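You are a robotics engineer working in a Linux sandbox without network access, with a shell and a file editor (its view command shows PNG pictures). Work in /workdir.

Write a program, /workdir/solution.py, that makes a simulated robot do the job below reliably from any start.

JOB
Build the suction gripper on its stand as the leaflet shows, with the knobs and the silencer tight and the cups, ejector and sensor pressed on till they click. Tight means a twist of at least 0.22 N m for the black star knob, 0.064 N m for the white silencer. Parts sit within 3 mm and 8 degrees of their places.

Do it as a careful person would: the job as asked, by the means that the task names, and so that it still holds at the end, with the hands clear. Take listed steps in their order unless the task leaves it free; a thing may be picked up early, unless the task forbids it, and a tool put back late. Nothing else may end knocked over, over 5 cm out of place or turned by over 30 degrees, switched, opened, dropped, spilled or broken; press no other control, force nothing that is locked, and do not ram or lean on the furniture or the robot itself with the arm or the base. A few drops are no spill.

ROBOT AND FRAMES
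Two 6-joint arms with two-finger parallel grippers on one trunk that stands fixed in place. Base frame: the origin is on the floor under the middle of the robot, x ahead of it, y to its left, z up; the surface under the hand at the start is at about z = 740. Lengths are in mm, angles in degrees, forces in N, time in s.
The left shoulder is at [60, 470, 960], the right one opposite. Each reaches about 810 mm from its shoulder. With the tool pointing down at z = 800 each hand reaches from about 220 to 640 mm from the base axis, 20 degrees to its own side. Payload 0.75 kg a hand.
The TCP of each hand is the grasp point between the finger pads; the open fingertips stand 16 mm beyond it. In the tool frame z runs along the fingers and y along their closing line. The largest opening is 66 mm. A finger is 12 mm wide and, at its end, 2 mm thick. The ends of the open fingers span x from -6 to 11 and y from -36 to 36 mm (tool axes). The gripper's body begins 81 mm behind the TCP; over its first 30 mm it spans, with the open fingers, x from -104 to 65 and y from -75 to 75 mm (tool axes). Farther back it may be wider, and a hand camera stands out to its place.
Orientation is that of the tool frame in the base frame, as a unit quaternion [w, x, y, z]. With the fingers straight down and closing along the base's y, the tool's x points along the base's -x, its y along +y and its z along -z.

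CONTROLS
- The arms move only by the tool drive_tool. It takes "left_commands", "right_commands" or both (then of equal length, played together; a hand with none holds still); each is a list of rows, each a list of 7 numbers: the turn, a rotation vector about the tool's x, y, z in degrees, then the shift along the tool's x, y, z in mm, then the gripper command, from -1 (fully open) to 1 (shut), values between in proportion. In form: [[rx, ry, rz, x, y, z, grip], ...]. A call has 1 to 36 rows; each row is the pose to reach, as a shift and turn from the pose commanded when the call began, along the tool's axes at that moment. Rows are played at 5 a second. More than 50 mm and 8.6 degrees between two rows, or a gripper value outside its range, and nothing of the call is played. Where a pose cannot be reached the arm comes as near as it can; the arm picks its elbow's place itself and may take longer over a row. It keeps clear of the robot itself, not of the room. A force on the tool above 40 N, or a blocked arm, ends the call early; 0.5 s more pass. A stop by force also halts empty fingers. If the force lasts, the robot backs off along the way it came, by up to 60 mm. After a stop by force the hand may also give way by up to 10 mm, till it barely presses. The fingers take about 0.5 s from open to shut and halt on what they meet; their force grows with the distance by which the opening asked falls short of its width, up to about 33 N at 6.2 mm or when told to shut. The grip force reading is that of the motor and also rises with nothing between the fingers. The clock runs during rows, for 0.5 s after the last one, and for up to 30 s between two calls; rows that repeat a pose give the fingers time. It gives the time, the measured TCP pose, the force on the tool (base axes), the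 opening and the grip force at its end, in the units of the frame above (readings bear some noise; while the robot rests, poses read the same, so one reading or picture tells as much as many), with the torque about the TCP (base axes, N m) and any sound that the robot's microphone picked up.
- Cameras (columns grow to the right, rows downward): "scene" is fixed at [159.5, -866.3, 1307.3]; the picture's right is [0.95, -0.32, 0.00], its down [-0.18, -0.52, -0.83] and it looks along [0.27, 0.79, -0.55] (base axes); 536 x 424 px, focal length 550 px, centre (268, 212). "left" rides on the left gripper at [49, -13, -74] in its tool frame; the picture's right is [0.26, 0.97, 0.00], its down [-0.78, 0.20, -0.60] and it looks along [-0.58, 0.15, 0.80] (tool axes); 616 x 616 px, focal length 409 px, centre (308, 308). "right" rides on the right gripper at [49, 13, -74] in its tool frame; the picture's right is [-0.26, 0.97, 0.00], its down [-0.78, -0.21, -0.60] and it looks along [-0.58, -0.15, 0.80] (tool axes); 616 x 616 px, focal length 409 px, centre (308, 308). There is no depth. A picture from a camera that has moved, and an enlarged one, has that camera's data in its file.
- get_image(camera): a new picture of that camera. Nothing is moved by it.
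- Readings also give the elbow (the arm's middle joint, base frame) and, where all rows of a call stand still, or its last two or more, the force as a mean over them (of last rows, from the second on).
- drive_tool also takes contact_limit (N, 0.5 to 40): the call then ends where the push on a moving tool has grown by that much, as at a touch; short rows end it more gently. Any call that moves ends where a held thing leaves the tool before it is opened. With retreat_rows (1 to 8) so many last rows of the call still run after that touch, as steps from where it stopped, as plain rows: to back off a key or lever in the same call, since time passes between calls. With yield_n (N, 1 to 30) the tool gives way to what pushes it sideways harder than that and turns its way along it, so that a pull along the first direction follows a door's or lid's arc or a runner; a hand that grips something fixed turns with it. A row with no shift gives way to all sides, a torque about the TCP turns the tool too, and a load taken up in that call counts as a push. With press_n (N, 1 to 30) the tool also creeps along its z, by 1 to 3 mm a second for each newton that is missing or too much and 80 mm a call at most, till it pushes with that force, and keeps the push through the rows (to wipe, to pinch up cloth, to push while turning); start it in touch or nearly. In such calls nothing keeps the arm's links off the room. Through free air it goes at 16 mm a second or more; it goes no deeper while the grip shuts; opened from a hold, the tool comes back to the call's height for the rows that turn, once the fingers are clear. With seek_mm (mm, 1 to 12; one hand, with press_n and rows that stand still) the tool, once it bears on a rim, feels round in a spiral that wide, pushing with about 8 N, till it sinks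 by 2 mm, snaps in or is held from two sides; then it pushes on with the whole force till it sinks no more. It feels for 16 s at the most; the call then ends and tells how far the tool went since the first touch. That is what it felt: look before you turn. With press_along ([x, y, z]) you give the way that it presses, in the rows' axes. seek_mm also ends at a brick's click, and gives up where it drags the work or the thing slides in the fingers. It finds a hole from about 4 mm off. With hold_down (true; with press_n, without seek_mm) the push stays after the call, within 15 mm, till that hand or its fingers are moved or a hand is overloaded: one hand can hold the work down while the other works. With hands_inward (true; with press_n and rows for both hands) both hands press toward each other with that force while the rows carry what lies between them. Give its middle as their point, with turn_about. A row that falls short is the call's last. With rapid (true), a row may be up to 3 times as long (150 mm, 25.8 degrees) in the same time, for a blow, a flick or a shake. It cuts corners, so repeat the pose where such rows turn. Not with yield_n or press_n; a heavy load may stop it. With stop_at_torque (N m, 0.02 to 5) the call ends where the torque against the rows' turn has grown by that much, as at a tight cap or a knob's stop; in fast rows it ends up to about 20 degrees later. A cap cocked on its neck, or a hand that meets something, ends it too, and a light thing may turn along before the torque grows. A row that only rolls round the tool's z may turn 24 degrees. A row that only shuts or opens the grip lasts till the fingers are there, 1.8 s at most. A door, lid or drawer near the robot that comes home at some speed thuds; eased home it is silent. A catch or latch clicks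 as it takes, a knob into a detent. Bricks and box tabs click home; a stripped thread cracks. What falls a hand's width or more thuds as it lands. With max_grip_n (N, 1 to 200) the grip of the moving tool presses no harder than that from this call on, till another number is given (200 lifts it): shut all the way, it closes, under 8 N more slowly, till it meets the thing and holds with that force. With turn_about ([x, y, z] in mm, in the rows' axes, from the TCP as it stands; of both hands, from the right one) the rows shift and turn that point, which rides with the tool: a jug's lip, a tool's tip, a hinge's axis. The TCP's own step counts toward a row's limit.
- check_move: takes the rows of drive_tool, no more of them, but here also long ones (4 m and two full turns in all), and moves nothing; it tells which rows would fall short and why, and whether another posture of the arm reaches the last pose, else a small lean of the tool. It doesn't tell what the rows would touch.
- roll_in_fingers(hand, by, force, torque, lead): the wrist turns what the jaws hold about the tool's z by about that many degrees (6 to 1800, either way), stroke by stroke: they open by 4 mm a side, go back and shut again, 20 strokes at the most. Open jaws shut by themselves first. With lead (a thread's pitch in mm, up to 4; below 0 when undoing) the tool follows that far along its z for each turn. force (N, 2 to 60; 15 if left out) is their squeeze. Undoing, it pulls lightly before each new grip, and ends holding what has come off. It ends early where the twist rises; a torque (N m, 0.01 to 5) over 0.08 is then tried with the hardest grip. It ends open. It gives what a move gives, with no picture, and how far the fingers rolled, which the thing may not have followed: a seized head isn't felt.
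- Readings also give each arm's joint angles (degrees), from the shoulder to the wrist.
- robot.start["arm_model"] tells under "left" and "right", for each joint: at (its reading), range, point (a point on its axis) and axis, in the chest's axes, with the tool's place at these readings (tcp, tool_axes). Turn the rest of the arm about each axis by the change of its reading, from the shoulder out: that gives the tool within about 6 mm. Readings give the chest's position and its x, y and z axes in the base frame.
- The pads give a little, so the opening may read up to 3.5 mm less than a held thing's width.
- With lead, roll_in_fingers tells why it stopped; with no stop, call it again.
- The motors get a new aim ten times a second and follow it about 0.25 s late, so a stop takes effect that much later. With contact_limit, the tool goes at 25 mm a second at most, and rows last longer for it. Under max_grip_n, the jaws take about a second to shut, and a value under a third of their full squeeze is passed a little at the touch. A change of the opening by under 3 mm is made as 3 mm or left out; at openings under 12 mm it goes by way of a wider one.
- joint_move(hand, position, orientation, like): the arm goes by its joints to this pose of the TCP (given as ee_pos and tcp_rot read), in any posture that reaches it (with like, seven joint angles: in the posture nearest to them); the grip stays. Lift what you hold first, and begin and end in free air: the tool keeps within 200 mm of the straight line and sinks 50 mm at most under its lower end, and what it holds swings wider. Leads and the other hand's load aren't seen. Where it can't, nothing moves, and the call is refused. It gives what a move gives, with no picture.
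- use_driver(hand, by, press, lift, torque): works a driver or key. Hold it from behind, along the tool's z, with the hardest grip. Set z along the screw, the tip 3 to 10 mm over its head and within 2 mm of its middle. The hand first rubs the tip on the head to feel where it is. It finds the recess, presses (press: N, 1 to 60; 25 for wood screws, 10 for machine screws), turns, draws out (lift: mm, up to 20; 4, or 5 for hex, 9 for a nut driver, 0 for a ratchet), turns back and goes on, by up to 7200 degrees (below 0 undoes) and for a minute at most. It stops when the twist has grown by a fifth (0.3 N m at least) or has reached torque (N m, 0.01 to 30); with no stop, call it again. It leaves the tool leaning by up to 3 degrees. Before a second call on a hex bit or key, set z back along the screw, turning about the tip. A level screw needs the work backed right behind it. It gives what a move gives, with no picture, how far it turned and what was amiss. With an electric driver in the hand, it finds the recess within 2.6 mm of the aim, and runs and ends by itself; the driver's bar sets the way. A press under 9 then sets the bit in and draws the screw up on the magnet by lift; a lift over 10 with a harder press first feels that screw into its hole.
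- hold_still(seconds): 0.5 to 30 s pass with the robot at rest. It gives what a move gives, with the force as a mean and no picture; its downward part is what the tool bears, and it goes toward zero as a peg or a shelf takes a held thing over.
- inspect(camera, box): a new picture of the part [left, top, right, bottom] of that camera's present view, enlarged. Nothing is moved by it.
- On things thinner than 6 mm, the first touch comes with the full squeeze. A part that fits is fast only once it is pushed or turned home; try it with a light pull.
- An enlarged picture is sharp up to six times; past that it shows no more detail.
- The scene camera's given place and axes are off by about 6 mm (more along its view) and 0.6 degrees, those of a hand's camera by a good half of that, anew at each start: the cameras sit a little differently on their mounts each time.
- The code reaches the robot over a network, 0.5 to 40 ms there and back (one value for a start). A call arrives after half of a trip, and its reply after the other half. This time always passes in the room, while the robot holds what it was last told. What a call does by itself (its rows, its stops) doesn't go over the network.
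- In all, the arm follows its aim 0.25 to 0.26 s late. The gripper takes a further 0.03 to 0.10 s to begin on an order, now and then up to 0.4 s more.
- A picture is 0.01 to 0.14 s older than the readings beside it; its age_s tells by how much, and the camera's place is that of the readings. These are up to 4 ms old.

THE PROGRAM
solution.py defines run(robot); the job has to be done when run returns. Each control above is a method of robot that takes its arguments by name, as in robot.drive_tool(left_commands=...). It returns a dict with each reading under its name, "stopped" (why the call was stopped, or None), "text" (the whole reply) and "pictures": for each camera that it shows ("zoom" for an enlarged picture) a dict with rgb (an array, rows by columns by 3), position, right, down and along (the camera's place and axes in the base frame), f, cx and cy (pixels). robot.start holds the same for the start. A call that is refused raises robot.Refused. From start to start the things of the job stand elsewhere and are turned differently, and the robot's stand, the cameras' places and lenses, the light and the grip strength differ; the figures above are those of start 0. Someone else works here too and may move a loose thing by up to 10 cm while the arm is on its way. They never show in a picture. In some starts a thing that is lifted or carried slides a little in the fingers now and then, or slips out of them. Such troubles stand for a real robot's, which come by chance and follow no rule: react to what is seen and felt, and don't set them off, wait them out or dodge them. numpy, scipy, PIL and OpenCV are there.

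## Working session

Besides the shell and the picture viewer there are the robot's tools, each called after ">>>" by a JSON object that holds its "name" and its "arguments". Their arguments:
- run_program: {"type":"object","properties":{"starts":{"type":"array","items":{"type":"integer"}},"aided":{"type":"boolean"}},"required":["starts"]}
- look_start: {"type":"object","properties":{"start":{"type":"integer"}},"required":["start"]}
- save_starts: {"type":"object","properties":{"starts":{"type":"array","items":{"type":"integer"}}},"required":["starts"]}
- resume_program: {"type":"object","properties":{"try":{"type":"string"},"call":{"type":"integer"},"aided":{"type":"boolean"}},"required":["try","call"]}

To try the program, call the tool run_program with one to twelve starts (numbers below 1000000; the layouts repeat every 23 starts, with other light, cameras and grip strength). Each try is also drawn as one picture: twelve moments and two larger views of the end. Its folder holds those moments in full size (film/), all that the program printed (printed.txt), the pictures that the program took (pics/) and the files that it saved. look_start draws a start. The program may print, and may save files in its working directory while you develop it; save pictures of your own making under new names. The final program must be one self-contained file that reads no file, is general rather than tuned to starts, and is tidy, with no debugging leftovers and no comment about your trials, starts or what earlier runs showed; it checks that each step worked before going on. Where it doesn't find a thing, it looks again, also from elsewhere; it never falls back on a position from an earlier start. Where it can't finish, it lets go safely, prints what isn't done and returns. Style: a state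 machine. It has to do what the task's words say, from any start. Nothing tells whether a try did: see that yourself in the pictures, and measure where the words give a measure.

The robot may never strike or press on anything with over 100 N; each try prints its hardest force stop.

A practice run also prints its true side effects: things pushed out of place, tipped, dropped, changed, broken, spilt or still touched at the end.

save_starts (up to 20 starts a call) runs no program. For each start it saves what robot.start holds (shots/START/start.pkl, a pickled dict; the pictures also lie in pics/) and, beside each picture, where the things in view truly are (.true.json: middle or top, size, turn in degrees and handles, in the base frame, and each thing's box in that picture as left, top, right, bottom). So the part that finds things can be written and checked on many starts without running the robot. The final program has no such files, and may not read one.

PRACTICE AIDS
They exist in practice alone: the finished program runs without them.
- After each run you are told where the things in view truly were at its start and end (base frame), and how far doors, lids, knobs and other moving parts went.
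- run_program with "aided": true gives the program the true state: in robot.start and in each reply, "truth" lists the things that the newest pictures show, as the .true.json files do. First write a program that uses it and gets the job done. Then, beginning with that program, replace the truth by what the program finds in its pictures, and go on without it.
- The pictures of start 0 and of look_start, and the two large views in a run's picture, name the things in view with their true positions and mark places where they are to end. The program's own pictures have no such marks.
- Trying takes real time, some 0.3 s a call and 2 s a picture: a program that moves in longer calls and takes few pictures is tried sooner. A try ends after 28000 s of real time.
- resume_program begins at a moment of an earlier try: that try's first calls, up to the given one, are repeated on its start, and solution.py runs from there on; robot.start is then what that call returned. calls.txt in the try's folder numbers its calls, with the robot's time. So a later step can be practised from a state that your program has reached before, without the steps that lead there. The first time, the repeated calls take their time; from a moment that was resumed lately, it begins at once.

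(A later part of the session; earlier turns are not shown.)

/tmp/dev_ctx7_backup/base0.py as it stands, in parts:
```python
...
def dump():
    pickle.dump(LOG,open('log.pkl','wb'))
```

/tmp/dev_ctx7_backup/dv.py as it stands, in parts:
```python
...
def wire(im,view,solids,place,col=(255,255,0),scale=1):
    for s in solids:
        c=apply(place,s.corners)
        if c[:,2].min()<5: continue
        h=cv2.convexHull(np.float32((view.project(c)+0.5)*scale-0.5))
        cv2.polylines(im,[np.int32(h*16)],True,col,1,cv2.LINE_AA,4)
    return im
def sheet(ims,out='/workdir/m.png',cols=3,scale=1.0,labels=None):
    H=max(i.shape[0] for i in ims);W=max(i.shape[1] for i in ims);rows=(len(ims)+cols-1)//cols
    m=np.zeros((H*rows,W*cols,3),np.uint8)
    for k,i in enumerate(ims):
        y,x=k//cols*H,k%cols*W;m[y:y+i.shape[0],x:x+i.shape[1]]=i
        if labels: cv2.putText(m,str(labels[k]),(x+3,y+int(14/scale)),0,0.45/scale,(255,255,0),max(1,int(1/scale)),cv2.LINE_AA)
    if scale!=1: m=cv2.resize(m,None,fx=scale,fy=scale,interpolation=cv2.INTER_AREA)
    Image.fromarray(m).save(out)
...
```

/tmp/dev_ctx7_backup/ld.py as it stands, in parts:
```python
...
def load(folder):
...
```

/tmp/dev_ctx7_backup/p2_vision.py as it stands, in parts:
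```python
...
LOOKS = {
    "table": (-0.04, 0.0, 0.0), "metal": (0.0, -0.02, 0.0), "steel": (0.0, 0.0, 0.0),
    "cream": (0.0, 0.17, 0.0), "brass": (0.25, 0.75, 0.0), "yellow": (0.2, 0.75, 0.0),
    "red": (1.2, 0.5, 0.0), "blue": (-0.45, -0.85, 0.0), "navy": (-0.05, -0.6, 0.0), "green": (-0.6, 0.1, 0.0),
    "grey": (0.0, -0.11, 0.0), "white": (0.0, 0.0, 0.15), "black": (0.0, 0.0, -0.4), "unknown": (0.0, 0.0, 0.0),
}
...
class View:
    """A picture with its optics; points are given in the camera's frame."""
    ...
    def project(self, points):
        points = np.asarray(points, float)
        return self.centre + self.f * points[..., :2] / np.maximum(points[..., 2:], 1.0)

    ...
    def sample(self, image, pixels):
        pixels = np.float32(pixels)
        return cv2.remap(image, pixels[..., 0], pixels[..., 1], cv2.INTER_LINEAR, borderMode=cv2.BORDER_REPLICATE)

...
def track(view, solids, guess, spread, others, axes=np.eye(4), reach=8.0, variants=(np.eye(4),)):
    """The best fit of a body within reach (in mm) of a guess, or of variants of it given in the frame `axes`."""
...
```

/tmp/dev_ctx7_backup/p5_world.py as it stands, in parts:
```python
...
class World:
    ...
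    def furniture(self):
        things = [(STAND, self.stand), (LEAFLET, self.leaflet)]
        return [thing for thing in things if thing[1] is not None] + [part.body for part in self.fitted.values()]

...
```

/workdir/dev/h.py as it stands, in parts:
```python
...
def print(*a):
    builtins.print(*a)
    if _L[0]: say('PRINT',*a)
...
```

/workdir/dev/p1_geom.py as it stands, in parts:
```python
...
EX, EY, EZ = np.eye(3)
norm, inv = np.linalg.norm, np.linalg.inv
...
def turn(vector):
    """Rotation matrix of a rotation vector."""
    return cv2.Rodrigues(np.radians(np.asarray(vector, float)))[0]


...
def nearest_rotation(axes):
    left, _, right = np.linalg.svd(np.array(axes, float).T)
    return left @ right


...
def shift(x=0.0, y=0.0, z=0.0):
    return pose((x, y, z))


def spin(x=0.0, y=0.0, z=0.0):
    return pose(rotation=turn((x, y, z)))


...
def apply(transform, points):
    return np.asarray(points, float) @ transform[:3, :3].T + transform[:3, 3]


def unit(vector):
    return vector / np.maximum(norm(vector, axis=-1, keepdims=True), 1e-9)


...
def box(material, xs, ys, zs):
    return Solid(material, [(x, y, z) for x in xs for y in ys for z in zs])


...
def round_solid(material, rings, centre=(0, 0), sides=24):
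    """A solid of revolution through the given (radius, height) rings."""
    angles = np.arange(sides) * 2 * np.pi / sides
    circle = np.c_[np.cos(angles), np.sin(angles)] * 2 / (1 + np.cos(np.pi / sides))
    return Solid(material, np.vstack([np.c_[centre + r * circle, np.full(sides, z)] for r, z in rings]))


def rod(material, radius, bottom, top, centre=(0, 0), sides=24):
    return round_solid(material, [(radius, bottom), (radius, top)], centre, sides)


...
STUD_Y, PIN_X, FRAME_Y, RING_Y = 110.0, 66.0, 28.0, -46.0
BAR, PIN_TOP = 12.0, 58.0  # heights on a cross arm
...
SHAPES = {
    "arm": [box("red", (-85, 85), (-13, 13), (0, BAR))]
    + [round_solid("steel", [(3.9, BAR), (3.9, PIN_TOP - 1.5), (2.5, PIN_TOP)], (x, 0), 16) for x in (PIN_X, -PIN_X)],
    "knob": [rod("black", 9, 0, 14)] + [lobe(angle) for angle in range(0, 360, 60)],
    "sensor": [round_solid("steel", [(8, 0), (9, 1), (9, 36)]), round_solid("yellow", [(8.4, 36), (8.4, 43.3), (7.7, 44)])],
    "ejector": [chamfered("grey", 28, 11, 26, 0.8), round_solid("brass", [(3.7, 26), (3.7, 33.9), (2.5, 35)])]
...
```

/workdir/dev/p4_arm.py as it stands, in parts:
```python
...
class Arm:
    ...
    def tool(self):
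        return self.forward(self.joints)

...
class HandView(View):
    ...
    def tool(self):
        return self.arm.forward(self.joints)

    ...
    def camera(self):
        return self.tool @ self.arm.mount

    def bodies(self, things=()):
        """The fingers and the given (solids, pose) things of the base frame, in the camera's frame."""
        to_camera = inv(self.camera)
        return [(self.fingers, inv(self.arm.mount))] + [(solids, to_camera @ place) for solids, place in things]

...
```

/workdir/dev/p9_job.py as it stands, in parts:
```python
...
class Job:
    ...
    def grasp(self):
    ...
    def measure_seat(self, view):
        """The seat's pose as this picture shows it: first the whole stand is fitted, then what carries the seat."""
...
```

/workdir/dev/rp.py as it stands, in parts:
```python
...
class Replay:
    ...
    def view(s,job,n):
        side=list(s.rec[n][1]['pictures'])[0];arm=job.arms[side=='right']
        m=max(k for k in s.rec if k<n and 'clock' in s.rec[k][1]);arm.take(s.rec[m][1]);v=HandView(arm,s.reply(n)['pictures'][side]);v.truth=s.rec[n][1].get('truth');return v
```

```bash
cd /workdir/dev; python3 -c "
import pickle;Q=pickle.load(open('/tmp/q.pkl','rb'))[0];print({k:v.round(2) for k,v in Q.items() if '#' not in k})"; cat p6_find.py | sed -n 1,176p
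```

```text
{'hw': array([12.84]), 'hl': array([84.8]), 'hr': array([4.85]), 'pr': array([3.93]), 'hz': array([11.7]), 'top': array([58.26])}


# ---------------------------------------------------------------- finding the loose parts

# The materials that give the parts away, in the order of the search, with the least area of a patch in mm^2.
CLUES = {"red": (600, ["arm"]), "blue": (200, ["cup"]), "grey": (300, ["ejector"]), "black": (60, ["knob", "silencer"]),
         "brass": (40, ["sensor", "collar"]), "green": (50, ["spring"])}
LYING = ("sensor", "silencer", "ejector")  # these are more likely to lie than to stand


def background(view, mask):
    """The look of a plain surface that fills most of a mask, spread smoothly over the picture."""
    small, mask = (cv2.resize(np.float32(image), None, fx=1 / 8, fy=1 / 8, interpolation=cv2.INTER_AREA)
                   for image in (view.looks, mask))
    ground = np.median(small[mask >= min(0.99, mask.max())], axis=0)
    for width, tolerance in ((10, (0.06, 0.07, 0.12)), (6, (0.025, 0.03, 0.05))):
        weight = np.float32((mask > 0.99) & np.all(abs(small - ground) < tolerance, axis=-1))[..., None]
        total = cv2.GaussianBlur(small * weight, (0, 0), width) + 1e-3 * ground
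        ground = total / (cv2.GaussianBlur(weight, (0, 0), width)[..., None] + 1e-3)
    return cv2.resize(ground, tuple(view.size))


def material_scores(looks):
    """For each material, how much each pixel looks like it (1) or not (-1), given its difference from the ground."""
    def ramp(values, low, high):
        return np.clip(2 * (values - low) / (high - low) - 1, -1, 1)

    red, yellow, light = cv2.split(looks)
    plain = ramp(np.hypot(red, yellow), 0.26, 0.16)
    rules = {
        "red": [ramp(red - yellow, 0.05, 0.35), ramp(red, 0.25, 0.55)],
        "blue": [ramp(yellow, -0.3, -0.55), ramp(red, -0.1, -0.25)],
        "navy": [ramp(yellow, -0.08, -0.25), ramp(red, -0.35, -0.2)],
        "green": [ramp(red, -0.02, -0.11), ramp(yellow, -0.12, -0.02)],
        "brass": [ramp(yellow, 0.14, 0.32), ramp(yellow - red, -0.1, 0.1), ramp(red, -0.05, 0.05)],
        "black": [ramp(light, -0.1, -0.2), plain],
        "white": [ramp(red + 0.6 * light, 0.0, 0.04), plain],
        "steel": [ramp(red + 0.3 * yellow + 0.15 * abs(light), 0.012, 0.04), plain, ramp(light, -0.4, -0.3)],
        "grey": [ramp(0.4 * np.minimum(red, 0.03) - yellow, 0.02, 0.06), plain, ramp(light, -0.3, -0.2)],
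    }
    scores = {material: np.minimum.reduce(terms) for material, terms in rules.items()}
    glare = np.minimum.reduce([ramp(light, 0.03, 0.07), ramp(yellow + red, 0.04, 0.1), np.full_like(light, 0.6)])
    shade = np.minimum.reduce([ramp(light, -0.04, -0.1), ramp(red - yellow, 0.0, 0.03), plain, np.full_like(light, 0.3)])
    return dict(scores, yellow=scores["brass"], brass=np.maximum(scores["brass"], glare),
                unknown=np.maximum(scores["brass"], 0.5),
                grey=np.maximum(scores["grey"], shade),
                green=cv2.morphologyEx(scores["green"], cv2.MORPH_CLOSE, np.ones((7, 7))))


def level_frame(part):
    """A level frame at a part's middle, given in the part."""
    return inv(part.place) @ pose(part.middle)


class Finder:
    """Searches a hand's picture for the parts that rest on the table or on the stand's plate."""

    def __init__(self, view, world):
        self.view, self.world = view, world
        load = [] if view.arm.load is None else [(SHAPES[view.arm.load.kind], view.tool @ view.arm.load.place)]
        self.things = view.bodies(world.furniture() + load)
        fingers, (_, stand), *rest = self.things
        self.free = ~view.hidden([fingers, (STAND[1:], stand), *rest], 3)
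        self.plate = view.hidden([(STAND[:1], stand)], 0)
        grid = np.stack(np.meshgrid(*map(np.arange, view.size)), axis=-1)
        self.near = world.in_range(view.on_level(grid, TABLE + 10), 15)
        self.looks = view.looks - background(view, self.free & self.near & ~self.plate)
        self.looks[self.plate] = (view.looks - background(view, self.free & self.plate))[self.plate]
        self.bare = np.all(abs(self.looks) < (0.03, 0.04, 0.13), axis=-1) & self.free
        self.scores = {material: score * self.free for material, score in material_scores(self.looks).items()}

    def compare(self, kind, places, reach):
        """Shifts each candidate place to where the picture shows its materials best; gives the best of them all."""
        view, solids = self.view, SHAPES[kind]
        materials = list(dict.fromkeys(solid.material for solid in solids))
        middles = np.array([apply(place, (0, 0, HEIGHTS[kind] / 2)) for place in places])
        to_camera = inv(view.camera)
        centre, depth = view.pixels(middles.mean(0)), apply(to_camera, middles.mean(0))[2]
        zoom = min(1.0, (0.5 if kind == "arm" else 1.0) * depth / view.f)
        outlines = [[(view.project(apply(to_camera @ place, solid.corners)) - centre) * zoom for solid in solids]
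                    for place in places]
        half = int(min(200, max(abs(points).max() for outline in outlines for points in outline))) + 2
        border = int(reach * view.f / depth * zoom) + 1
        warp, size = np.c_[np.eye(2) * zoom, half + border - centre * zoom], (2 * (half + border) + 1,) * 2
        scores = cv2.warpAffine(cv2.merge([self.scores[material] for material in materials]), warp, size)
        best = (-np.inf,)
        for place, middle, outline in zip(places, middles, outlines):
            sketch = np.zeros((2 * half + 1, 2 * half + 1, len(materials)), np.float32)
            centres = np.array([apply(place, solid.corners.mean(0)) for solid in solids])
            for index in np.argsort(centres[:, 2] - 0.1 * apply(to_camera, centres)[:, 2]):
                colour = [float(material == solids[index].material) for material in materials]
                cv2.fillConvexPoly(sketch, cv2.convexHull(np.int32((outline[index] + half) * 16)), colour, shift=4)
            _, merit, _, corner = cv2.minMaxLoc(cv2.matchTemplate(scores, sketch, cv2.TM_CCORR))
            if merit > best[0]:
                best = merit, sketch.sum(2), corner, place, middle
        merit, sketch, (left, top), place, middle = best
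        free = cv2.warpAffine(np.float32(self.free), warp, size)[top:top + len(sketch), left:left + len(sketch)]
        moved = view.on_level(view.pixels(middle) + (np.array([left, top]) - border) / zoom, middle[2])
        part, shown = Part(kind, shift(*moved - middle) @ place), (free * sketch).sum()
        part.merit, part.match, part.shown = merit / zoom ** 2, merit / max(shown, 1.0), shown / max(sketch.sum(), 1.0)
        return part

    def explain(self, kind, clue, pixel):
        """The resting pose of a kind of part that best explains a patch of its telling material."""
        marks = [solid.corners.mean(0) for solid in SHAPES[kind] if solid.material.replace("yellow", "brass") == clue]
        floors = [TABLE] + [TABLE + PLATE] * bool(self.world.off_plate(self.view.on_level(pixel, TABLE + PLATE + 6)) < 0)
        options = []
        for floor, (index, rest) in itertools.product(floors, enumerate(RESTS[kind])):
            period = dict(PERIODS, knob=60).get(kind, 1) if abs(rest[2, 2]) > 0.9 else 180 if kind in REVERSIBLE else 360
            places = []
            for yaw in range(0, period, 6 if kind == "arm" else 15):
                mark = apply(spin(z=yaw) @ rest, np.mean(marks, axis=0))
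                places.append(shift(*self.view.on_level(pixel, floor + mark[2]) - mark) @ spin(z=yaw) @ rest)
            part = self.compare(kind, places, 50 if kind == "arm" else 10)
            if (self.world.off_plate(part.middle) < 0) == (floor > TABLE) and self.world.in_range(part.middle):
                part.rest = index
                options.append(part)
        return options

    def refine(self, part):
        """Fits a part's outline to the edges in the picture, and rates how well they bear it out."""
        view = self.view
        rocking = 6.0 if part.rest and part.kind in ("arm", "knob", "cup") else 0.4
        guess = inv(view.camera) @ part.place
        reach = np.clip(2.5 * view.f / guess[2, 3], 4, 12) * (2 if part.kind == "arm" else 1)
        fit = Fit(view, SHAPES[part.kind], guess, [rocking, rocking, 10, 6, 6, 1.5], self.things,
                  (reach, reach * 0.6, 3, 2), level_frame(part), spacing=3.0)
        part.place, part.support = view.camera @ fit.place, fit.support
        sight = view.camera[:3, 3] - part.middle
        part.doubt = norm(sight) ** 2 / sight[2] / (part.shown * max(fit.support, 0.1))
        return fit.support - 0.3 * min(fit.error, 2)

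    def identify(self, clue, pixel):
        """The part that a patch of a telling material belongs to, if any."""
        options = [part for kind in CLUES[clue][1] for part in self.explain(kind, clue, pixel)]
        most = max([part.merit for part in options], default=0)
        rated = []
        for part in options:
            usual = part.rest == (part.kind in LYING)
            whole = part.shown > (0.45 if usual and part.kind == "arm" else 0.7 if usual else 0.85)
            if part.merit > (0.4 if usual else 0.6) * most and part.match > 0.2:
                rating = self.refine(part) + 0.6 * part.merit / most + usual * min(part.doubt, 600) / 1500
                rated.append((rating, len(rated), part if whole and part.support > 0.45 else None))
        return max(rated)[2] if rated else None

    def is_gone(self, part):
        """Whether the picture shows the bare ground where a part was."""
        sight = self.view.camera[:3, 3] - part.middle
        if norm(sight) > min(640, 1.8 * sight[2]) or not self.view.inside(self.view.pixels(part.middle), 10):
            return False
        covered = self.view.hidden(self.view.bodies([part.body])[1:], 0)
        empty = self.bare & (abs(self.looks[..., 2]) < 0.06)
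        return empty[covered].sum() > 0.8 * max(covered.sum(), 1) and self.compare(part.kind, [part.place], 7).match < 0

    def search(self):
        view, found, taken = self.view, [], np.zeros_like(self.free)
        for clue, (least, _) in CLUES.items():
            patches = cv2.morphologyEx(np.uint8((self.scores[clue] > 0.35) & self.near), cv2.MORPH_CLOSE, np.ones((5, 5)))
            for _ in range(2):
                _, labels, stats, centres = cv2.connectedComponentsWithStats(patches & ~taken)
                for label in 1 + np.argsort(-stats[1:, 4])[:12]:
                    sight = view.camera[:3, 3] - view.on_level(centres[label], TABLE + 10)
                    area = stats[label, 4] * (norm(sight) / view.f) ** 2
                    plausible = norm(sight) < min(700, 1.9 * sight[2]) and least < area < 3000 + 20 * least
                    part = self.identify(clue, centres[label]) if plausible else None
                    if part:
                        covered = view.hidden(view.bodies([part.body])[1:], 3)
                        around = (cv2.dilate(np.uint8(covered), np.ones((21, 21))) > covered) & self.free & ~taken
                    if part and self.bare[around].sum() > 0.45 * around.sum():
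                        found.append(part)
                        taken |= covered
                        for score in self.scores.values():
                            score[covered] = np.minimum(score[covered], 0)
                    else:
                        patches[labels == label] = 0
        return found
```

View /workdir/m.png

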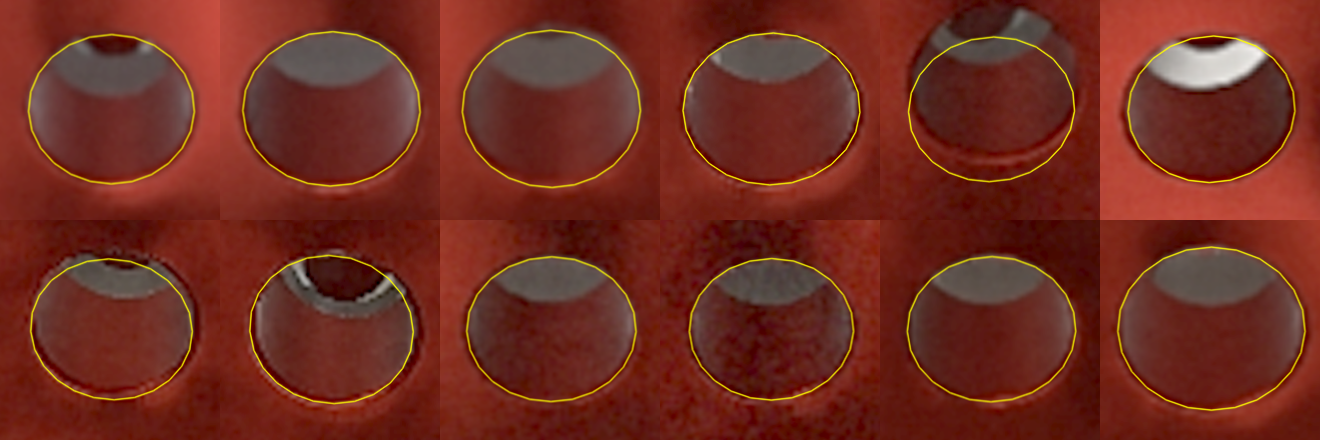

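```bash
cd /workdir/dev; cat > t50.py <<'E'
from rp import *
LOOKS['bore']=(0.6,0.25,-0.1)
OLD=SHAPES['arm']
NEW=[box("red",(-84.8,84.8),(-12.8,12.8),(0,BAR))]+[round_solid("steel",[(3.93,BAR),(3.93,56.7),(2.5,58.2)],(x,0),16) for x in (PIN_X,-PIN_X)]
BORE=[rod('bore',4.85,BAR-0.05,BAR+0.05)]
say=lambda *a:None
note=lambda *a:None
ims=[];res=[]
for run in sorted(glob.glob('/workdir/runs/03[456]_start*')):
    R=Replay(run);cnt=0
    for n in sorted(int(f.split('ck_')[1].split('_')[0]) for f in glob.glob(R.dir+f'/ck_*_insert.pkl')):
        job=R.job(n,'insert')
        if job.part.kind!='arm' or n+2 not in R.rec or R.rec[n+2][0]!='get_image' or cnt>2: continue
        v=R.view(job,n+2);arm=v.arm;load=arm.load
        t=[x for x in v.truth if 'cross' in x['name'] and norm(x['centre'][:2]-job.goal[:2,3])<12]
        if not t or t[0]['centre'][2]<841: continue
        cnt+=1
        load.place[:3,:3]=nearest_rotation(load.place[:3,:3].T)
        seat=job.measure_seat(v)
        others,pads=v.bodies(job.world.furniture()),inv(load.place)@shift(*job.move.grasp.pad)
        g=inv(arm.mount)@load.place;sp=[0.7,1.5,1.5,2.5,0.4,3]
        a=track(v,OLD,g,sp,others,pads,5.0).place
        b=track(v,NEW,g,sp,others,pads,5.0).place
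        c=track(v,NEW[1:]+BORE,b,[0.2,0.5,0.2,2,0.4,1.5],[(NEW[:1],b)]+others,shift(z=BAR),2.5)
        sup=c.support;c=c.place
        look=unit(-v.tool[:3,0]*(1,1,0));row=[]
        for p in (a,b,c):
            d=(v.camera@p-seat)[:3,3];row+=[d@look,d@np.cross(EZ,look),d[2]]
        res.append(row+[t[0]['centre'][2]]);print(run[-11:],n,np.array(row),round(sup,2),t[0]['centre'])
        im=cv2.resize(v.rgb,None,fx=3,fy=3,interpolation=cv2.INTER_CUBIC);im=np.uint8(255*(im/255.)**0.6)
        wire(im,v,BORE,c,scale=3);ims.append(cv2.getRectSubPix(im,(160,160),tuple(map(float,v.project(apply(c,(0,0,BAR)))*3))))
res=np.array(res);print(res.mean(0),res.std(0))
sheet(ims,cols=8)
E
time python3 t50.py 2>&1 | cut -c1-150
```

```text
Traceback (most recent call last):
  File "/workdir/dev/t50.py", line 19, in <module>
    seat=job.measure_seat(v)
  File "/workdir/dev/p9_job.py", line 279, in measure_seat
    note("stand", view, fit)
    ^^^^
NameError: name 'note' is not defined. Did you mean: 'None'?
real	0m1.315s
user	0m1.234s
sys	0m0.124s
```

View /workdir/m.png

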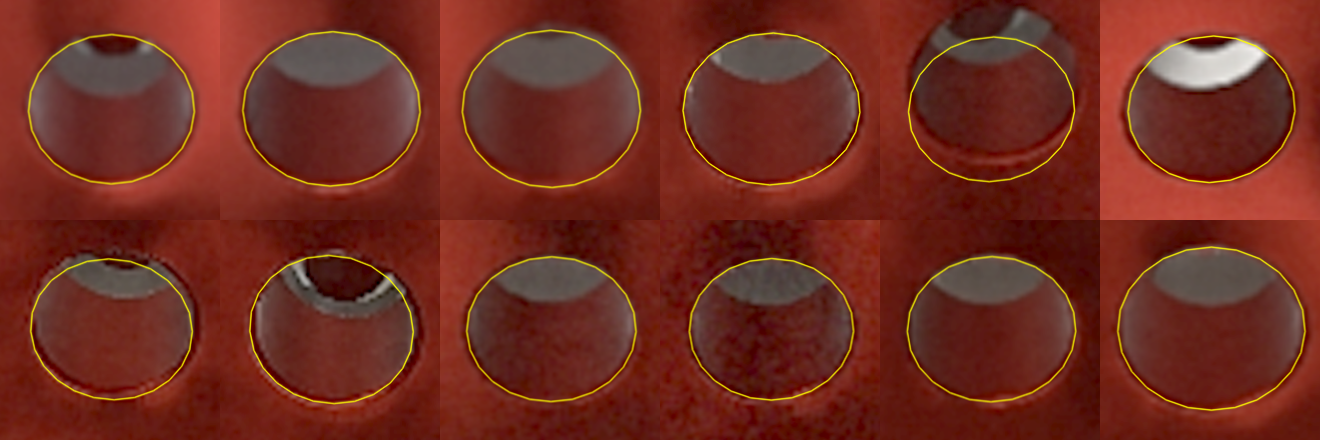

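```bash
cd /workdir/dev; sed -i 's/^say=lambda \*a:None/import dv;dv.say=lambda *a:None/; s/^note=lambda \*a:None/dv.note=lambda *a:None/' t50.py; time python3 t50.py 2>&1 | cut -c1-150
```

```text
034_start11 94 [ 0.27 -0.62 21.76 -1.32 -0.88 23.02 -1.38 -0.92 22.55] 0.91 [346.0, 239.0, 843.0]
034_start12 69 [-0.06  0.11 20.51 -0.54  0.37 21.76 -3.35  0.78 22.89] 0.89 [396.0, -130.0, 843.0]
034_start12 80 [-0.1   1.02 21.75 -1.75  1.25 23.07 -1.83  1.29 23.14] 0.87 [398.0, -129.0, 843.0]
034_start12 108 [ 0.87 -0.05 21.3  -0.43 -0.27 22.46 -0.28 -0.25 22.36] 0.92 [399.0, 91.0, 841.0]
/034_start9 63 [ 0.2   0.48 21.83 -1.26  0.72 23.   -1.62  0.85 23.38] 0.93 [348.0, -130.0, 843.0]
036_start11 92 [ 1.2  -0.86 21.59 -0.27 -1.11 22.84 -2.09 -1.4  23.87] 0.82 [347.0, 239.0, 843.0]
036_start11 101 [ 0.85 -0.95 21.66 -0.67 -1.2  22.89 -0.73 -1.23 22.25] 0.92 [347.0, 238.0, 843.0]
036_start11 141 [-2.25 -0.17 22.06 -3.7  -0.41 23.31 -4.24 -0.5  22.55] 0.98 [354.0, 241.0, 843.0]
036_start12 56 [ 0.89  0.99 20.5  -0.81  1.25 21.81 -2.75  1.66 22.89] 0.82 [396.0, -129.0, 843.0]
036_start12 67 [-0.84  1.65 20.58 -2.22  1.91 21.86 -4.57  2.36 22.98] 0.87 [395.0, -128.0, 843.0]
036_start12 114 [ 0.18  0.57 20.97 -1.49  0.83 22.36 -2.83  1.09 21.73] 0.91 [396.0, -129.0, 843.0]
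036_start18 81 [ 0.09  0.25 20.08 -1.53  0.52 21.39 -1.89  0.61 21.16] 0.86 [395.0, -129.0, 843.0]
036_start18 91 [ 0.27 -0.24 20.11 -1.33  0.03 21.4  -1.84  0.15 21.06] 0.82 [395.0, -130.0, 843.0]
036_start18 146 [ 1.09  0.74 20.14 -0.58  1.01 21.35 -1.11  1.14 21.1 ] 0.86 [395.0, -129.0, 843.0]
[  0.19   0.21  21.06  -1.28   0.29  22.32  -2.18   0.4   22.42 842.86] [0.86 0.73 0.7  0.86 0.92 0.69 1.2  1.09 0.85 0.52]
real	0m9.663s
user	0m9.147s
sys	0m0.767s
```

View /workdir/m.png

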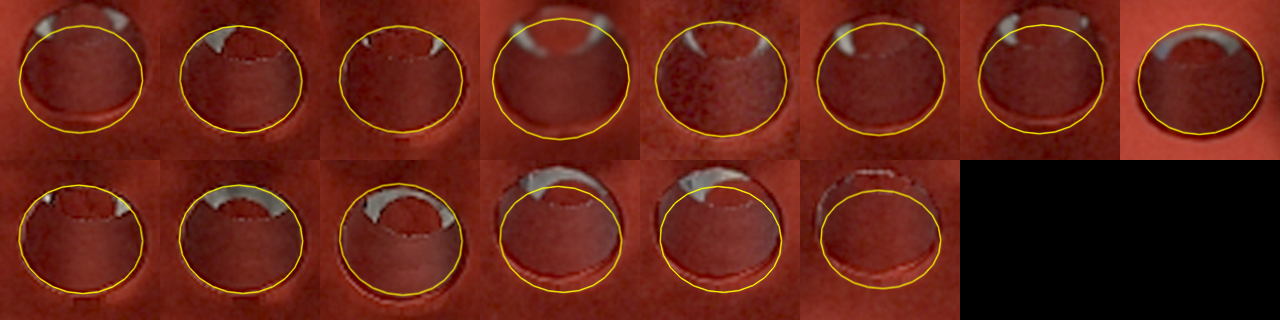

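```bash
cd /workdir/dev; cat > t51.py <<'E'
from rp import *
import dv;dv.say=dv.note=lambda *a:None
NEW=[box("red",(-84.8,84.8),(-12.8,12.8),(0,BAR))]+[round_solid("steel",[(3.93,BAR),(3.93,56.7),(2.5,58.2)],(x,0),16) for x in (PIN_X,-PIN_X)]
out=[]
for run in sorted(glob.glob('/workdir/runs/03[3456]_start*')):
    R=Replay(run);cnt=0
    for n in sorted(int(f.split('ck_')[1].split('_')[0]) for f in glob.glob(R.dir+f'/ck_*_insert.pkl')):
        job=R.job(n,'insert')
        if job.part.kind!='arm' or n not in R.rec or R.rec[n][0]!='get_image' or cnt>1 or getattr(job,'misses',0): continue
        cnt+=1
        for m in (n,n+2):
            if R.rec[m][0]!='get_image': continue
            v=R.view(job,m);arm=v.arm;load=arm.load
            load.place[:3,:3]=nearest_rotation(load.place[:3,:3].T)
            others,pads=v.bodies(job.world.furniture()),inv(load.place)@shift(*job.move.grasp.pad)
            b=track(v,NEW,inv(arm.mount)@load.place,[0.7,1.5,1.5,2.5,0.4,3],others,pads,5.0).place
            if apply(b,(50,0,0))[2]<apply(b,(-50,0,0))[2]: b=b@spin(z=180)
            t=min([x for x in v.truth if 'cross' in x['name']],key=lambda x:norm(x['centre'][:2]-job.goal[:2,3]))
            out.append((run[-11:],m,v.rgb,v.arm.gains,v.f,v.centre,b,v.camera,job.measure_seat(v),t['centre']))
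pickle.dump(out,open('/tmp/holes.pkl','wb'));print(len(out))
E
python3 t51.py; cat > t52.py <<'E'
from dv import *
D=pickle.load(open('/tmp/holes.pkl','rb'));ims=[]
for name,m,rgb,gains,f,c,b,cam,seat,t in D[::2][:24]:
    v=View(dict(rgb=rgb,f=f,cx=c[0]+.5,cy=c[1]+.5,position=(0,0,0),right=EX,down=EY,along=EZ),gains)
    g=np.arange(-8,8.01,0.15);P=np.stack(np.broadcast_arrays(g[:,None],g,BAR),-1);px=v.project(apply(b,P))
    L=v.sample(v.looks,px);C=v.sample(v.colour,px)
    nm=lambda a,s:np.repeat(np.uint8(np.clip(128+(a-np.median(a))*s,0,255))[...,None],3,2)
    r=np.log(C[...,0]+8)
    ims.append(np.hstack([np.uint8(255*np.clip(C/255,0,1)**.6),nm(r,250),nm(np.log((C[...,0]+5)/(C[...,1]+C[...,2]+10)),200)]))
sheet(ims,cols=4)
E
python3 t52.py
```

```text
52
```

View /workdir/m.png

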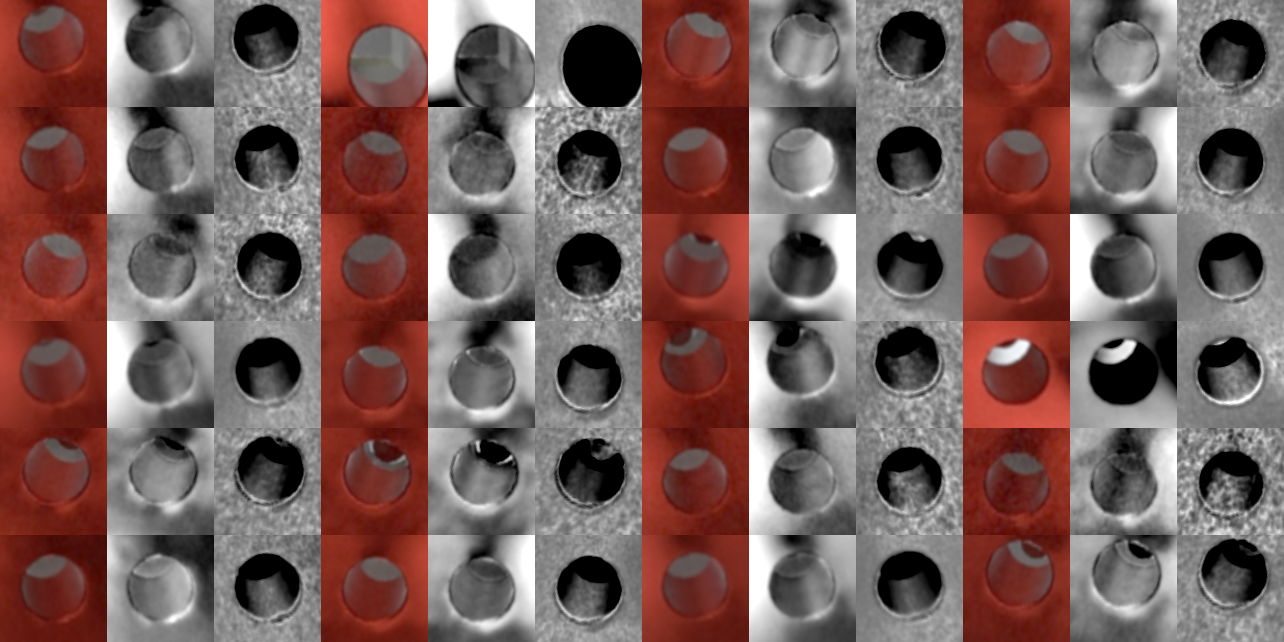

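```bash
cd /workdir/dev; cat > t53.py <<'E'
from dv import *
def on_its_hole(view, place):
    """A cross arm's pose in the camera's frame, moved along the line of sight to its far end until its hole shows where it should."""
    spots = np.array(list(itertools.product(np.arange(-3.5, 3.6, 0.15), np.arange(-1.5, 1.6, 0.15), [BAR])))
    circle = np.array([turn(angle * EZ)[:, 0] for angle in range(0, 360, 10)])
    red, green, blue = cv2.split(view.colour + 5)
    inner, outer = (view.sample(np.log(red / (green + blue)), view.project(apply(place, spots[:, None] + radius * circle)))
                    for radius in (4.3, 5.1))
    merits = np.tanh((outer - inner) / 0.25).mean(1)
    hole, end = apply(place, BAR * EZ), max(apply(place, [(85, 0, BAR), (-85, 0, BAR)]), key=norm)
    sight = apply(place, spots[merits.argmax()])
    share = np.linalg.lstsq(np.c_[sight, end], hole, rcond=None)[0][0]
    return shift(*share * sight - hole) @ place, merits.max(), spots[merits.argmax()]
D=pickle.load(open('/tmp/holes.pkl','rb'));ims=[];res=[]
for name,m,rgb,gains,f,c,b,cam,seat,t in D:
    v=View(dict(rgb=rgb,f=f,cx=c[0]+.5,cy=c[1]+.5,position=(0,0,0),right=EX,down=EY,along=EZ),gains)
    p,merit,spot=on_its_hole(v,b)
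    look=unit((cam@b)[:3,0]*(1,1,0));row=[]
    for q in (b,p):
        d=(cam@q-seat)[:3,3];row+=[d@look,d@np.cross(EZ,look),d[2],d[2]-(t[2]-819)]
    res.append(row);print(name,m,np.array(row).round(1),round(float(merit),2),spot[:2],t[2]-819) if t[2]<846 else 0
    im=cv2.resize(v.rgb,None,fx=2,fy=2,interpolation=cv2.INTER_CUBIC);im=np.uint8(255*(im/255.)**0.6)
    wire(im,v,[rod('x',4.85,BAR,BAR+.01)],p,scale=2);ims.append(cv2.getRectSubPix(im,(116,116),tuple(map(float,v.project(apply(p,(0,0,BAR)))*2))))
res=np.array(res);print(np.median(res,0),res.std(0))
sheet(ims,cols=11)
E
python3 t53.py
```

```text
034_start11 96 [-1.3 -0.9 23.  -1.  -4.7 -1.7 25.1  1.1] 0.81 [-2.3  -0.45] 24.0
034_start12 71 [-0.5  0.4 21.8 -2.2 -4.7  1.3 24.3  0.3] 0.68 [-2.75  0.45] 24.0
034_start12 82 [-1.7  1.3 23.1 -0.9 -2.8  1.4 23.7 -0.3] 0.59 [-0.65 -0.  ] 24.0
034_start13 58 [-0.8 -0.2 20.8  0.8 -1.8 -0.3 21.4  1.4] 0.65 [-0.65 -0.  ] 20.0
034_start13 83 [-1.6 -0.2 19.7  0.7 -1.4 -0.2 19.6  0.6] 0.8 [ 0.1 -0. ] 19.0
034_start15 104 [-1.1 -0.5 19.6  0.6 -2.1 -0.7 20.2  1.2] 0.67 [-0.65 -0.15] 19.0
034_start15 129 [-0.9 -0.  18.7 -0.3 -1.4  0.  19.   0. ] 0.77 [-0.35 -0.  ] 19.0
/034_start9 65 [-1.3  0.7 23.  -1.  -2.2  1.1 23.5 -0.5] 0.83 [-0.65  0.3 ] 24.0
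/034_start9 87 [-1.4 -0.2 19.3  0.3 -2.4 -0.3 19.9  0.9] 0.77 [-0.65 -0.  ] 19.0
/036_start0 61 [-0.9  0.6 18.2  0.2 -2.1  0.6 19.   1. ] 0.86 [-0.8  -0.15] 18.0
/036_start0 83 [-0.8 -0.3 17.9  0.9 -2.  -0.4 18.6  1.6] 0.85 [-0.8 -0. ] 17.0
/036_start1 83 [-0.9 -0.1 18.1  0.1 -2.5 -0.2 19.1  1.1] 0.78 [-1.1 -0. ] 18.0
/036_start1 149 [-1.5  0.5 19.1  1.1 -1.6  0.3 19.2  1.2] 0.69 [-0.05 -0.15] 18.0
036_start11 94 [-0.3 -1.1 22.8 -1.2 -3.7 -1.8 25.   1. ] 0.77 [-2.3 -0.3] 24.0
036_start11 143 [-3.7 -0.4 23.3 -0.7 -4.9 -0.7 24.1  0.1] 0.81 [-0.8  -0.15] 24.0
036_start12 58 [-0.8  1.3 21.8 -2.2 -3.8  1.9 23.7 -0.3] 0.66 [-2.   0.3] 24.0
036_start12 116 [-1.5  0.8 22.4 -1.6 -3.7  1.6 23.8 -0.2] 0.92 [-1.55  0.45] 24.0
036_start13 59 [-0.1 -0.8 18.2  0.2 -1.1 -1.  18.8  0.8] 0.82 [-0.65 -0.15] 18.0
036_start13 84 [-1.6 -0.5 18.2  1.2 -1.9 -0.4 18.4  1.4] 0.92 [-0.2 -0. ] 17.0
036_start15 68 [-1.  -0.2 17.4 -0.6 -2.  -0.5 18.  -0. ] 0.9 [-0.65 -0.15] 18.0
036_start15 91 [-1.1  0.6 17.4  0.4 -1.6  0.6 17.7  0.7] 0.85 [-0.35 -0.  ] 17.0
036_start18 57 [-0.7  0.3 18.8  0.8 -1.4  1.  19.3  1.3] 0.64 [-0.35  0.75] 18.0
036_start18 83 [-1.5  0.5 21.4 -2.6 -4.9  1.6 23.5 -0.5] 0.95 [-2.3  0.6] 24.0
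/036_start9 62 [-0.6  0.2 17.4 -0.6 -1.3  0.5 17.8 -0.2] 0.85 [-0.5   0.15] 18.0
/036_start9 85 [-1.4 -1.  16.2  0.2 -2.1 -1.  16.7  0.7] 0.88 [-0.5 -0. ] 16.0
[-1.33 -0.07 25.66  0.13 -2.24  0.   26.65  0.78] [0.58 0.53 5.61 2.64 1.14 0.91 5.69 2.61]
```

View /workdir/m.png

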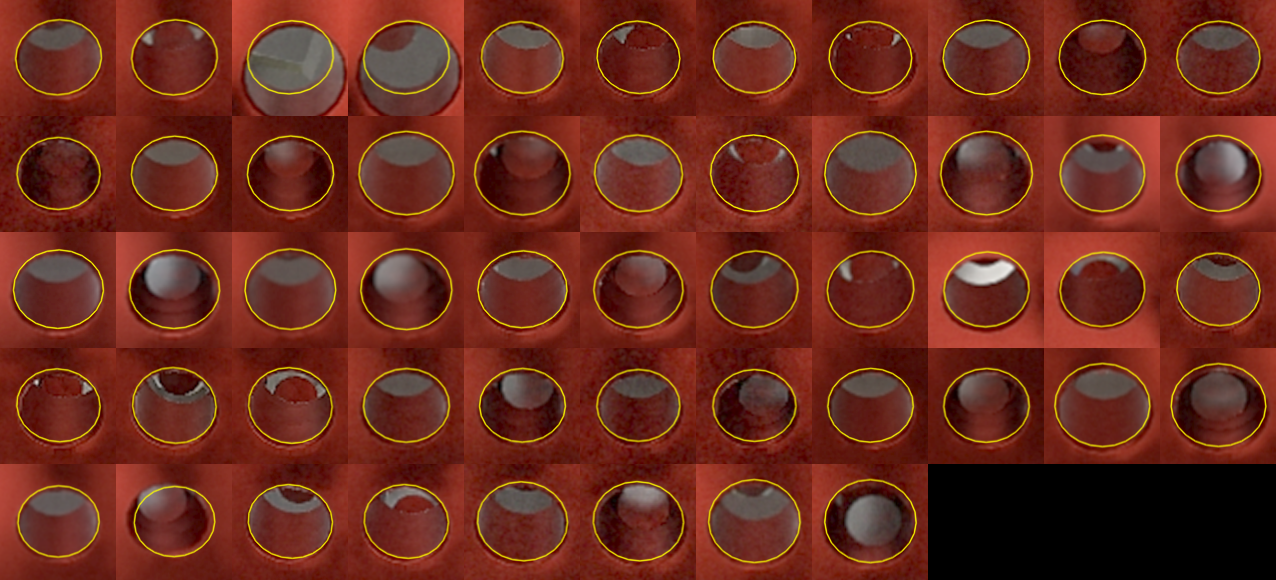

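```bash
cd /workdir/dev; cat p8_plan.py
```

```text
# ---------------------------------------------------------------- seats and grasps

class Seat:
    """Where one part belongs, in the frame of the stand or of the part on another seat."""

    def __init__(self, name, kind, base, place, entry):
        self.name, self.kind, self.base, self.place = name, kind, base, place
        self.entry = entry  # how high above the seat the part first meets what it goes onto


def leaflet_steps():
    """The seats in the order of the leaflet; within one step the order is free."""
    ends = {"left": STUD_Y, "right": -STUD_Y}
    steps = [[Seat(f"{end} cross arm", "arm", None, shift(0, y, BEAM), 22) for end, y in ends.items()],
             [Seat(f"{end} star knob", "knob", None, shift(0, y, BEAM + BAR), 11.5) for end, y in ends.items()],
             [Seat("sensor", "sensor", None, shift(0, RING_Y, BEAM), 12),
              Seat("ejector", "ejector", None, shift(0, FRAME_Y, BEAM) @ spin(z=90), 5.5)],
             [Seat("silencer", "silencer", "ejector", shift(z=26), 9)]]
    height = BAR
    for kind in ("spring", "collar", "cup"):
        steps.append([Seat(f"{end} {pin} {kind}", kind, f"{end} cross arm", shift(x, 0, height), PIN_TOP - height)
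                      for end in ends for pin, x in (("far", PIN_X), ("near", -PIN_X))])
        height += HEIGHTS[kind]
    return steps


STEPS = leaflet_steps()
SEATS = {seat.name: seat for seats in STEPS for seat in seats}
SCREWED, PRESSED = ("knob", "silencer"), ("sensor", "ejector", "cup")


class Pinch:
    """A place where the fingers can take a part, by the pose of an upright hand there."""

    def __init__(self, frame, width, depths, cost=0.0, at_seat=0.0, skew=0):
        self.frame, self.width, self.depths = frame, width, depths
        self.cost, self.at_seat = cost, at_seat
        self.skew = skew  # fingers that close this far askew on a lying part turn it square to them


def across(height, x=0.0, yaw=0):
    return tool_down((x, 0, height), yaw)


def end_to_end(kind):
    return Pinch(shift(z=HEIGHTS[kind] / 2) @ spin(x=90) @ across(0), HEIGHTS[kind], (4,), 1, np.inf, 24)


PINCHES = {
    "arm": [Pinch(across(8, x), 26, (4,), abs(x) / 25) for x in (0, 25, -25)]
    + [Pinch(across(24, PIN_X, yaw), 8, (9,), 2, np.inf) for yaw in (90, -90)],
    "knob": [Pinch(across(20), 34, (9, 5))],
    "sensor": [Pinch(across(31), 18, (9, 4)), Pinch(across(22), 18, (4,), 1, np.inf, 48), end_to_end("sensor")],
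    "ejector": [Pinch(across(18), 22, (9,)), Pinch(across(16, yaw=90), 56, (8, 5), 0.5, 1, 12), end_to_end("ejector")],
    "silencer": [Pinch(across(23), 18, (9, 4)), Pinch(across(17), 18, (4,), 1, np.inf, 48), end_to_end("silencer")],
    "spring": [Pinch(across(15), 13, (8, 4, 1.5), skew=12)],
    "collar": [Pinch(across(7), 16, (4.5, 2.5), skew=12)],
    "cup": [Pinch(across(21.5), 30, (9, 4), skew=12)],
}
LEANS = np.array([0, 4, 8, 15, 22, 30, 38, 42, 45, 48, 52, 60, 75, 90, 110, 128, 132, 135, 138, 142, 160, 180])
# The lean of the hand against the part that costs as much at the seat as a third of a regrasp.
SEAT_LEANS = {"arm": 12, "knob": 3, "silencer": 3, "sensor": 15, "ejector": 15, "cup": 15, "spring": 20, "collar": 20}
REGRASP = 3.0  # cost of putting a part down and taking it anew
RISE = 28.0  # the open fingers wait this high above a pinch
HOVER = 16.0  # a part waits this high above what it goes onto
LANDMARKS = [(x, y, BEAM) for x in (-PIN_X, -24, 24, PIN_X) for y in np.linspace(-150, 150, 9)]
HAND_HULL = hand_points(40)[ConvexHull(hand_points(40)).vertices]


class Grasp:
    """One way to hold a part: the tool's poses in the part's frame that the part's symmetry makes alike."""

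    def __init__(self, kind, pinch, lean, depth):
        self.width, self.skew = pinch.width, pinch.skew
        self.lean, self.least = lean, 12.0 if kind == "cup" else self.width - 5.5  # a smaller opening shows empty fingers
        self.pad = np.array([0.0 if kind in SCREWED and abs(lean) < 10 else 2.5, 0, TIP[2] - depth])
        tool = pinch.frame @ spin(y=lean) @ shift(*-self.pad)
        self.tools = np.array([spin(z=angle) @ tool for angle in range(0, 360, PERIODS.get(kind, 15))])
        self.rise = RISE + 26 * (self.width < 10)  # a pin stands far up between the fingers
        self.cost = pinch.cost + 0.15 * (pinch.depths[0] - depth)
        steep = abs(lean) <= (22 if kind in SCREWED else 46)
        self.seat_cost = pinch.at_seat + (lean / SEAT_LEANS[kind]) ** 2 if steep else np.inf


GRASPS = {kind: [Grasp(kind, pinch, lean, depth) for pinch in pinches for depth in pinch.depths
                 for lean in np.unique(np.r_[LEANS, -LEANS[:-1]])] for kind, pinches in PINCHES.items()}


class Move:
    """One pick and place: an arm, a grasp, the tool's poses in the part's frame at both ends, and the goal."""

    def __init__(self, arm, grasp, pick, put, openings, goal, seated, cost):
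        self.arm, self.grasp, self.pick, self.put = arm, grasp, pick, put
        self.openings, self.goal, self.seated, self.cost = openings, goal, seated, cost


class Planner:
    """Finds the cheapest series of moves that takes a part to its goal, by way of free spots on the table if need be."""

    def __init__(self, world, arms, part, obstacles, unrest=0.0):
        self.world, self.arms, self.obstacles = world, arms, obstacles
        bottom = apply(part.place, SKINS[part.kind])[:, 2].min()
        floor = next((level for level in (TABLE, TABLE + PLATE) if abs(level - bottom) < 5.5), bottom)
        self.part = part = Part(part.kind, shift(z=floor - bottom) @ part.place)
        self.upright = part.place[2, 2] > 0.9
        self.grasps = [grasp for grasp in GRASPS[part.kind] if abs(grasp.lean) <= 52 or not self.upright]
        self.holds = np.array([grasp.tools for grasp in self.grasps])
        self.unrest = unrest  # after failures, chance costs bring other grasps into play
        self.skews = [0] if self.upright else list(range(-48, 49, 12))
        self.sources = [shift(*part.middle) @ spin(z=skew) @ shift(*-part.middle) @ part.place for skew in self.skews]
        if part.kind in REVERSIBLE and not self.upright:
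            self.sources += [place @ shift(z=HEIGHTS[part.kind]) @ spin(y=180) for place in self.sources]
            self.skews *= 2
        askew = [[abs(skew) / 8 if abs(skew) <= grasp.skew else np.inf for grasp in self.grasps] for skew in self.skews]
        self.picks = self.price(self.sources, RISE) + np.float32(askew)[..., None]

    def spots(self):
        """Poses in which the part can be put down on the bare table."""
        kind, places = self.part.kind, []
        radius = norm(SKINS[kind] - (0, 0, HEIGHTS[kind] / 2), axis=1).max() + 14
        table = cv2.morphologyEx(np.uint8(self.world.table), cv2.MORPH_CLOSE, np.ones((5, 5)))
        roomy = cv2.distanceTransform(np.pad(table, 1), cv2.DIST_L2, 3)[1:-1, 1:-1] * CELL > min(radius, 60) + 15
        for centre in CELLS[::4, ::5][roomy[::4, ::5]]:
            if min(norm((centre - arm.chain.shoulder)[:2]) for arm in self.arms) > 600:
                continue
            for rest in RESTS[kind][:1 if self.upright else 2]:
                period = PERIODS.get(kind, 1) if rest[2, 2] > 0.9 else 360
                for yaw in range(0, period, 30):
                    place = shift(*centre) @ spin(z=yaw) @ rest
                    if self.obstacles.clearance(apply(place, SKINS[kind][::3]), 16.0) >= 16:
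                        places.append(place)
        return places

    def price(self, places, rise):
        """Costs by arm, place, grasp and tool pose, as far as reach and the table decide them."""
        holds = self.holds
        if len(places) > 60:
            return np.concatenate([self.price(places[start:start + 60], rise) for start in range(0, len(places), 60)], axis=1)
        places = np.reshape(places, (-1, 4, 4))
        costs = np.full((len(self.arms), len(places), *holds.shape[:2]), np.inf, np.float32)
        level, down = (np.einsum("pi,gvi->pgv", places[:, 2, :3], holds[..., :3, axis]) for axis in (1, 2))
        index = np.nonzero((abs(level) < 0.2) & (down < -0.55))
        tools = places[index[0]] @ holds[index[1:]]
        lowest = (tools[:, 2, :3] @ HAND_HULL.T).min(1) + tools[:, 2, 3]
        common = np.where(lowest > TABLE + 1.4, 1.5 * (1 + down[index]) + 30 * level[index] ** 2, np.inf)
        common += np.array([grasp.cost / 2 for grasp in self.grasps])[index[1]]
        for arm, row in zip(self.arms, costs):
            raised = shift(z=rise) @ tools
            stretch = np.maximum(arm.stretch(tools), arm.stretch(raised))
            near = (stretch < REACH) & np.isfinite(common)
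            joints, above, stretch = arm.solve(tools[near]), arm.solve(raised[near]), stretch[near]
            cost = common[near] + 0.6 * (np.maximum(stretch - 520, 0) / 76) ** 2 + (np.maximum(stretch - 578, 0) / 12) ** 2
            cost += 0.4 * (joints[:, 5] / 180) ** 2 + 0.3 * (joints[:, 3] / 60) ** 2 + np.maximum(25 - joints[:, 4], 0) / 20
            row[tuple(each[near] for each in index)] = np.nan_to_num(cost + 0 * above[:, 0], nan=np.inf, posinf=np.inf)
        return costs

    def squeeze(self, tool, grasp, seated, skew):
        """The best opening of the fingers round the part, and what the nearness of other things costs there."""
        tool, gaps, enough = (shift(z=3) @ tool, (4,), 2.0) if seated else (tool, (7, 3.5), 6.0)
        options = []
        for gap in gaps:
            opening = min(OPEN, grasp.width + 2 * gap + abs(skew) * (0.3 + abs(skew) / 400))
            fingers = np.vstack([hand_points(width)[:-len(PALM)] for width in (opening, grasp.width)])
            free = min(self.obstacles.clearance(apply(tool, fingers), enough), self.obstacles.clearance(apply(tool, PALM), 12.0) - 6)
            options.append((3 * (1 - free / enough) ** 2 + 0.15 * (gaps[0] - gap) if free > 0.5 else np.inf, opening))
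            if free >= enough:
                break
        return min(options)

    def solve(self, goals, puts, seated):
        """The first move of the cheapest series that ends on the first goal if that is a seat, or else on any goal."""
        places, first, openings = self.sources + goals, len(self.sources), {}
        costs = np.concatenate([self.picks, puts], axis=1)
        chance = np.random.default_rng(int(100 * self.unrest))
        for shape in (costs[:, :1].shape, (len(places), 1, 1)):
            costs += self.unrest * chance.random(shape, np.float32)
        best = costs.min(-1)
        for _ in range(1500):
            to_go = np.full(len(places), np.inf, np.float32)
            to_go[first:first + 1 if seated else None] = 0
            for _ in range(4 if seated and len(goals) > 1 else 1):
                finish = (best[:, first:] + to_go[first:, None]).min(1)
                to_go = np.minimum(to_go, REGRASP + (best + finish[:, None]).min((0, 2)))
            place, series = int(to_go[:first].argmin()), []
            total = to_go[place] - REGRASP
            if not np.isfinite(total):
                return None
            while to_go[place] > 0 and len(series) < 8:
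                arm, grasp = np.unravel_index((best[:, place] + finish).argmin(), finish.shape)
                goal = first + int((best[arm, first:, grasp] + to_go[first:]).argmin())
                series += [(arm, each, grasp, int(costs[arm, each, grasp].argmin())) for each in (place, goal)]
                place = goal
            # Clearances take time, so they are checked only for the poses that come into question.
            unchecked = [key for key in dict.fromkeys(series) if key not in openings]
            if not unchecked:
                (arm, source, grasp, pick), (_, goal, _, put) = series[:2]
                hold = self.holds[grasp, pick]
                return Move(self.arms[arm], self.grasps[grasp], inv(self.part.place) @ places[source] @ hold, hold,
                            [openings[key] for key in series[:2]], places[goal] @ self.holds[grasp, put] @ inv(hold),
                            seated and goal == first, total)
            for key in unchecked:
                extra, openings[key] = self.squeeze(places[key[1]] @ self.holds[key[2:]], self.grasps[key[2]],
                                                    seated and key[1] == first, self.skews[key[1]] if key[1] < first else 0)
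                costs[key] += extra
                best[key[:3]] = costs[key[:3]].min()
        return None

    def can_pick(self):
        """Whether the fingers can get at the part with some room to spare."""
        keys = sorted(map(tuple, np.argwhere(np.isfinite(self.picks))), key=self.picks.__getitem__)
        return any(self.squeeze(self.sources[place] @ self.holds[grasp, hold], self.grasps[grasp], False, self.skews[place])[0] < 1.5
                   for _, place, grasp, hold in keys)

    def blindness(self, place):
        """Costs of the tool poses round a place from which a hand's camera sees little of the stand."""
        cameras = np.array([place @ self.holds @ arm.mount for arm in self.arms])
        marks = (apply(self.world.stand, LANDMARKS) - cameras[..., None, :3, 3]) @ cameras[..., :3, :3]
        return np.maximum(1 - 4 * (abs(marks[..., :2]).max(-1) < 0.7 * marks[..., 2]).mean(-1), 0)[:, None]

    def to_seat(self, seat, direct=False):
        place = self.world.seat_pose(seat)
        puts = self.price([place], seat.entry + HOVER) + np.float32(self.blindness(shift(z=seat.entry) @ place))
        puts += np.array([grasp.seat_cost for grasp in self.grasps])[:, None]
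        move = self.solve([place], puts, True)
        if not direct and (move is None or move.cost > REGRASP + 1):
            spots = self.spots()
            move = self.solve([place] + spots, np.concatenate([puts, self.price(spots, RISE)], axis=1), True) or move
        return move

    def aside(self):
        """A move to an open spot, far from the stand and from the other parts."""
        others = [part.middle for part in self.world.loose]
        spots = [spot for spot in self.spots() if self.world.off_plate(spot[:3, 3]) > 100]
        crowding = [max(0, 2 - norm(others - spot[:3, 3], axis=1).min() / 70) for spot in spots]
        return self.solve(spots, self.price(spots, RISE) + np.float32(crowding)[:, None, None], False) if spots else None
```

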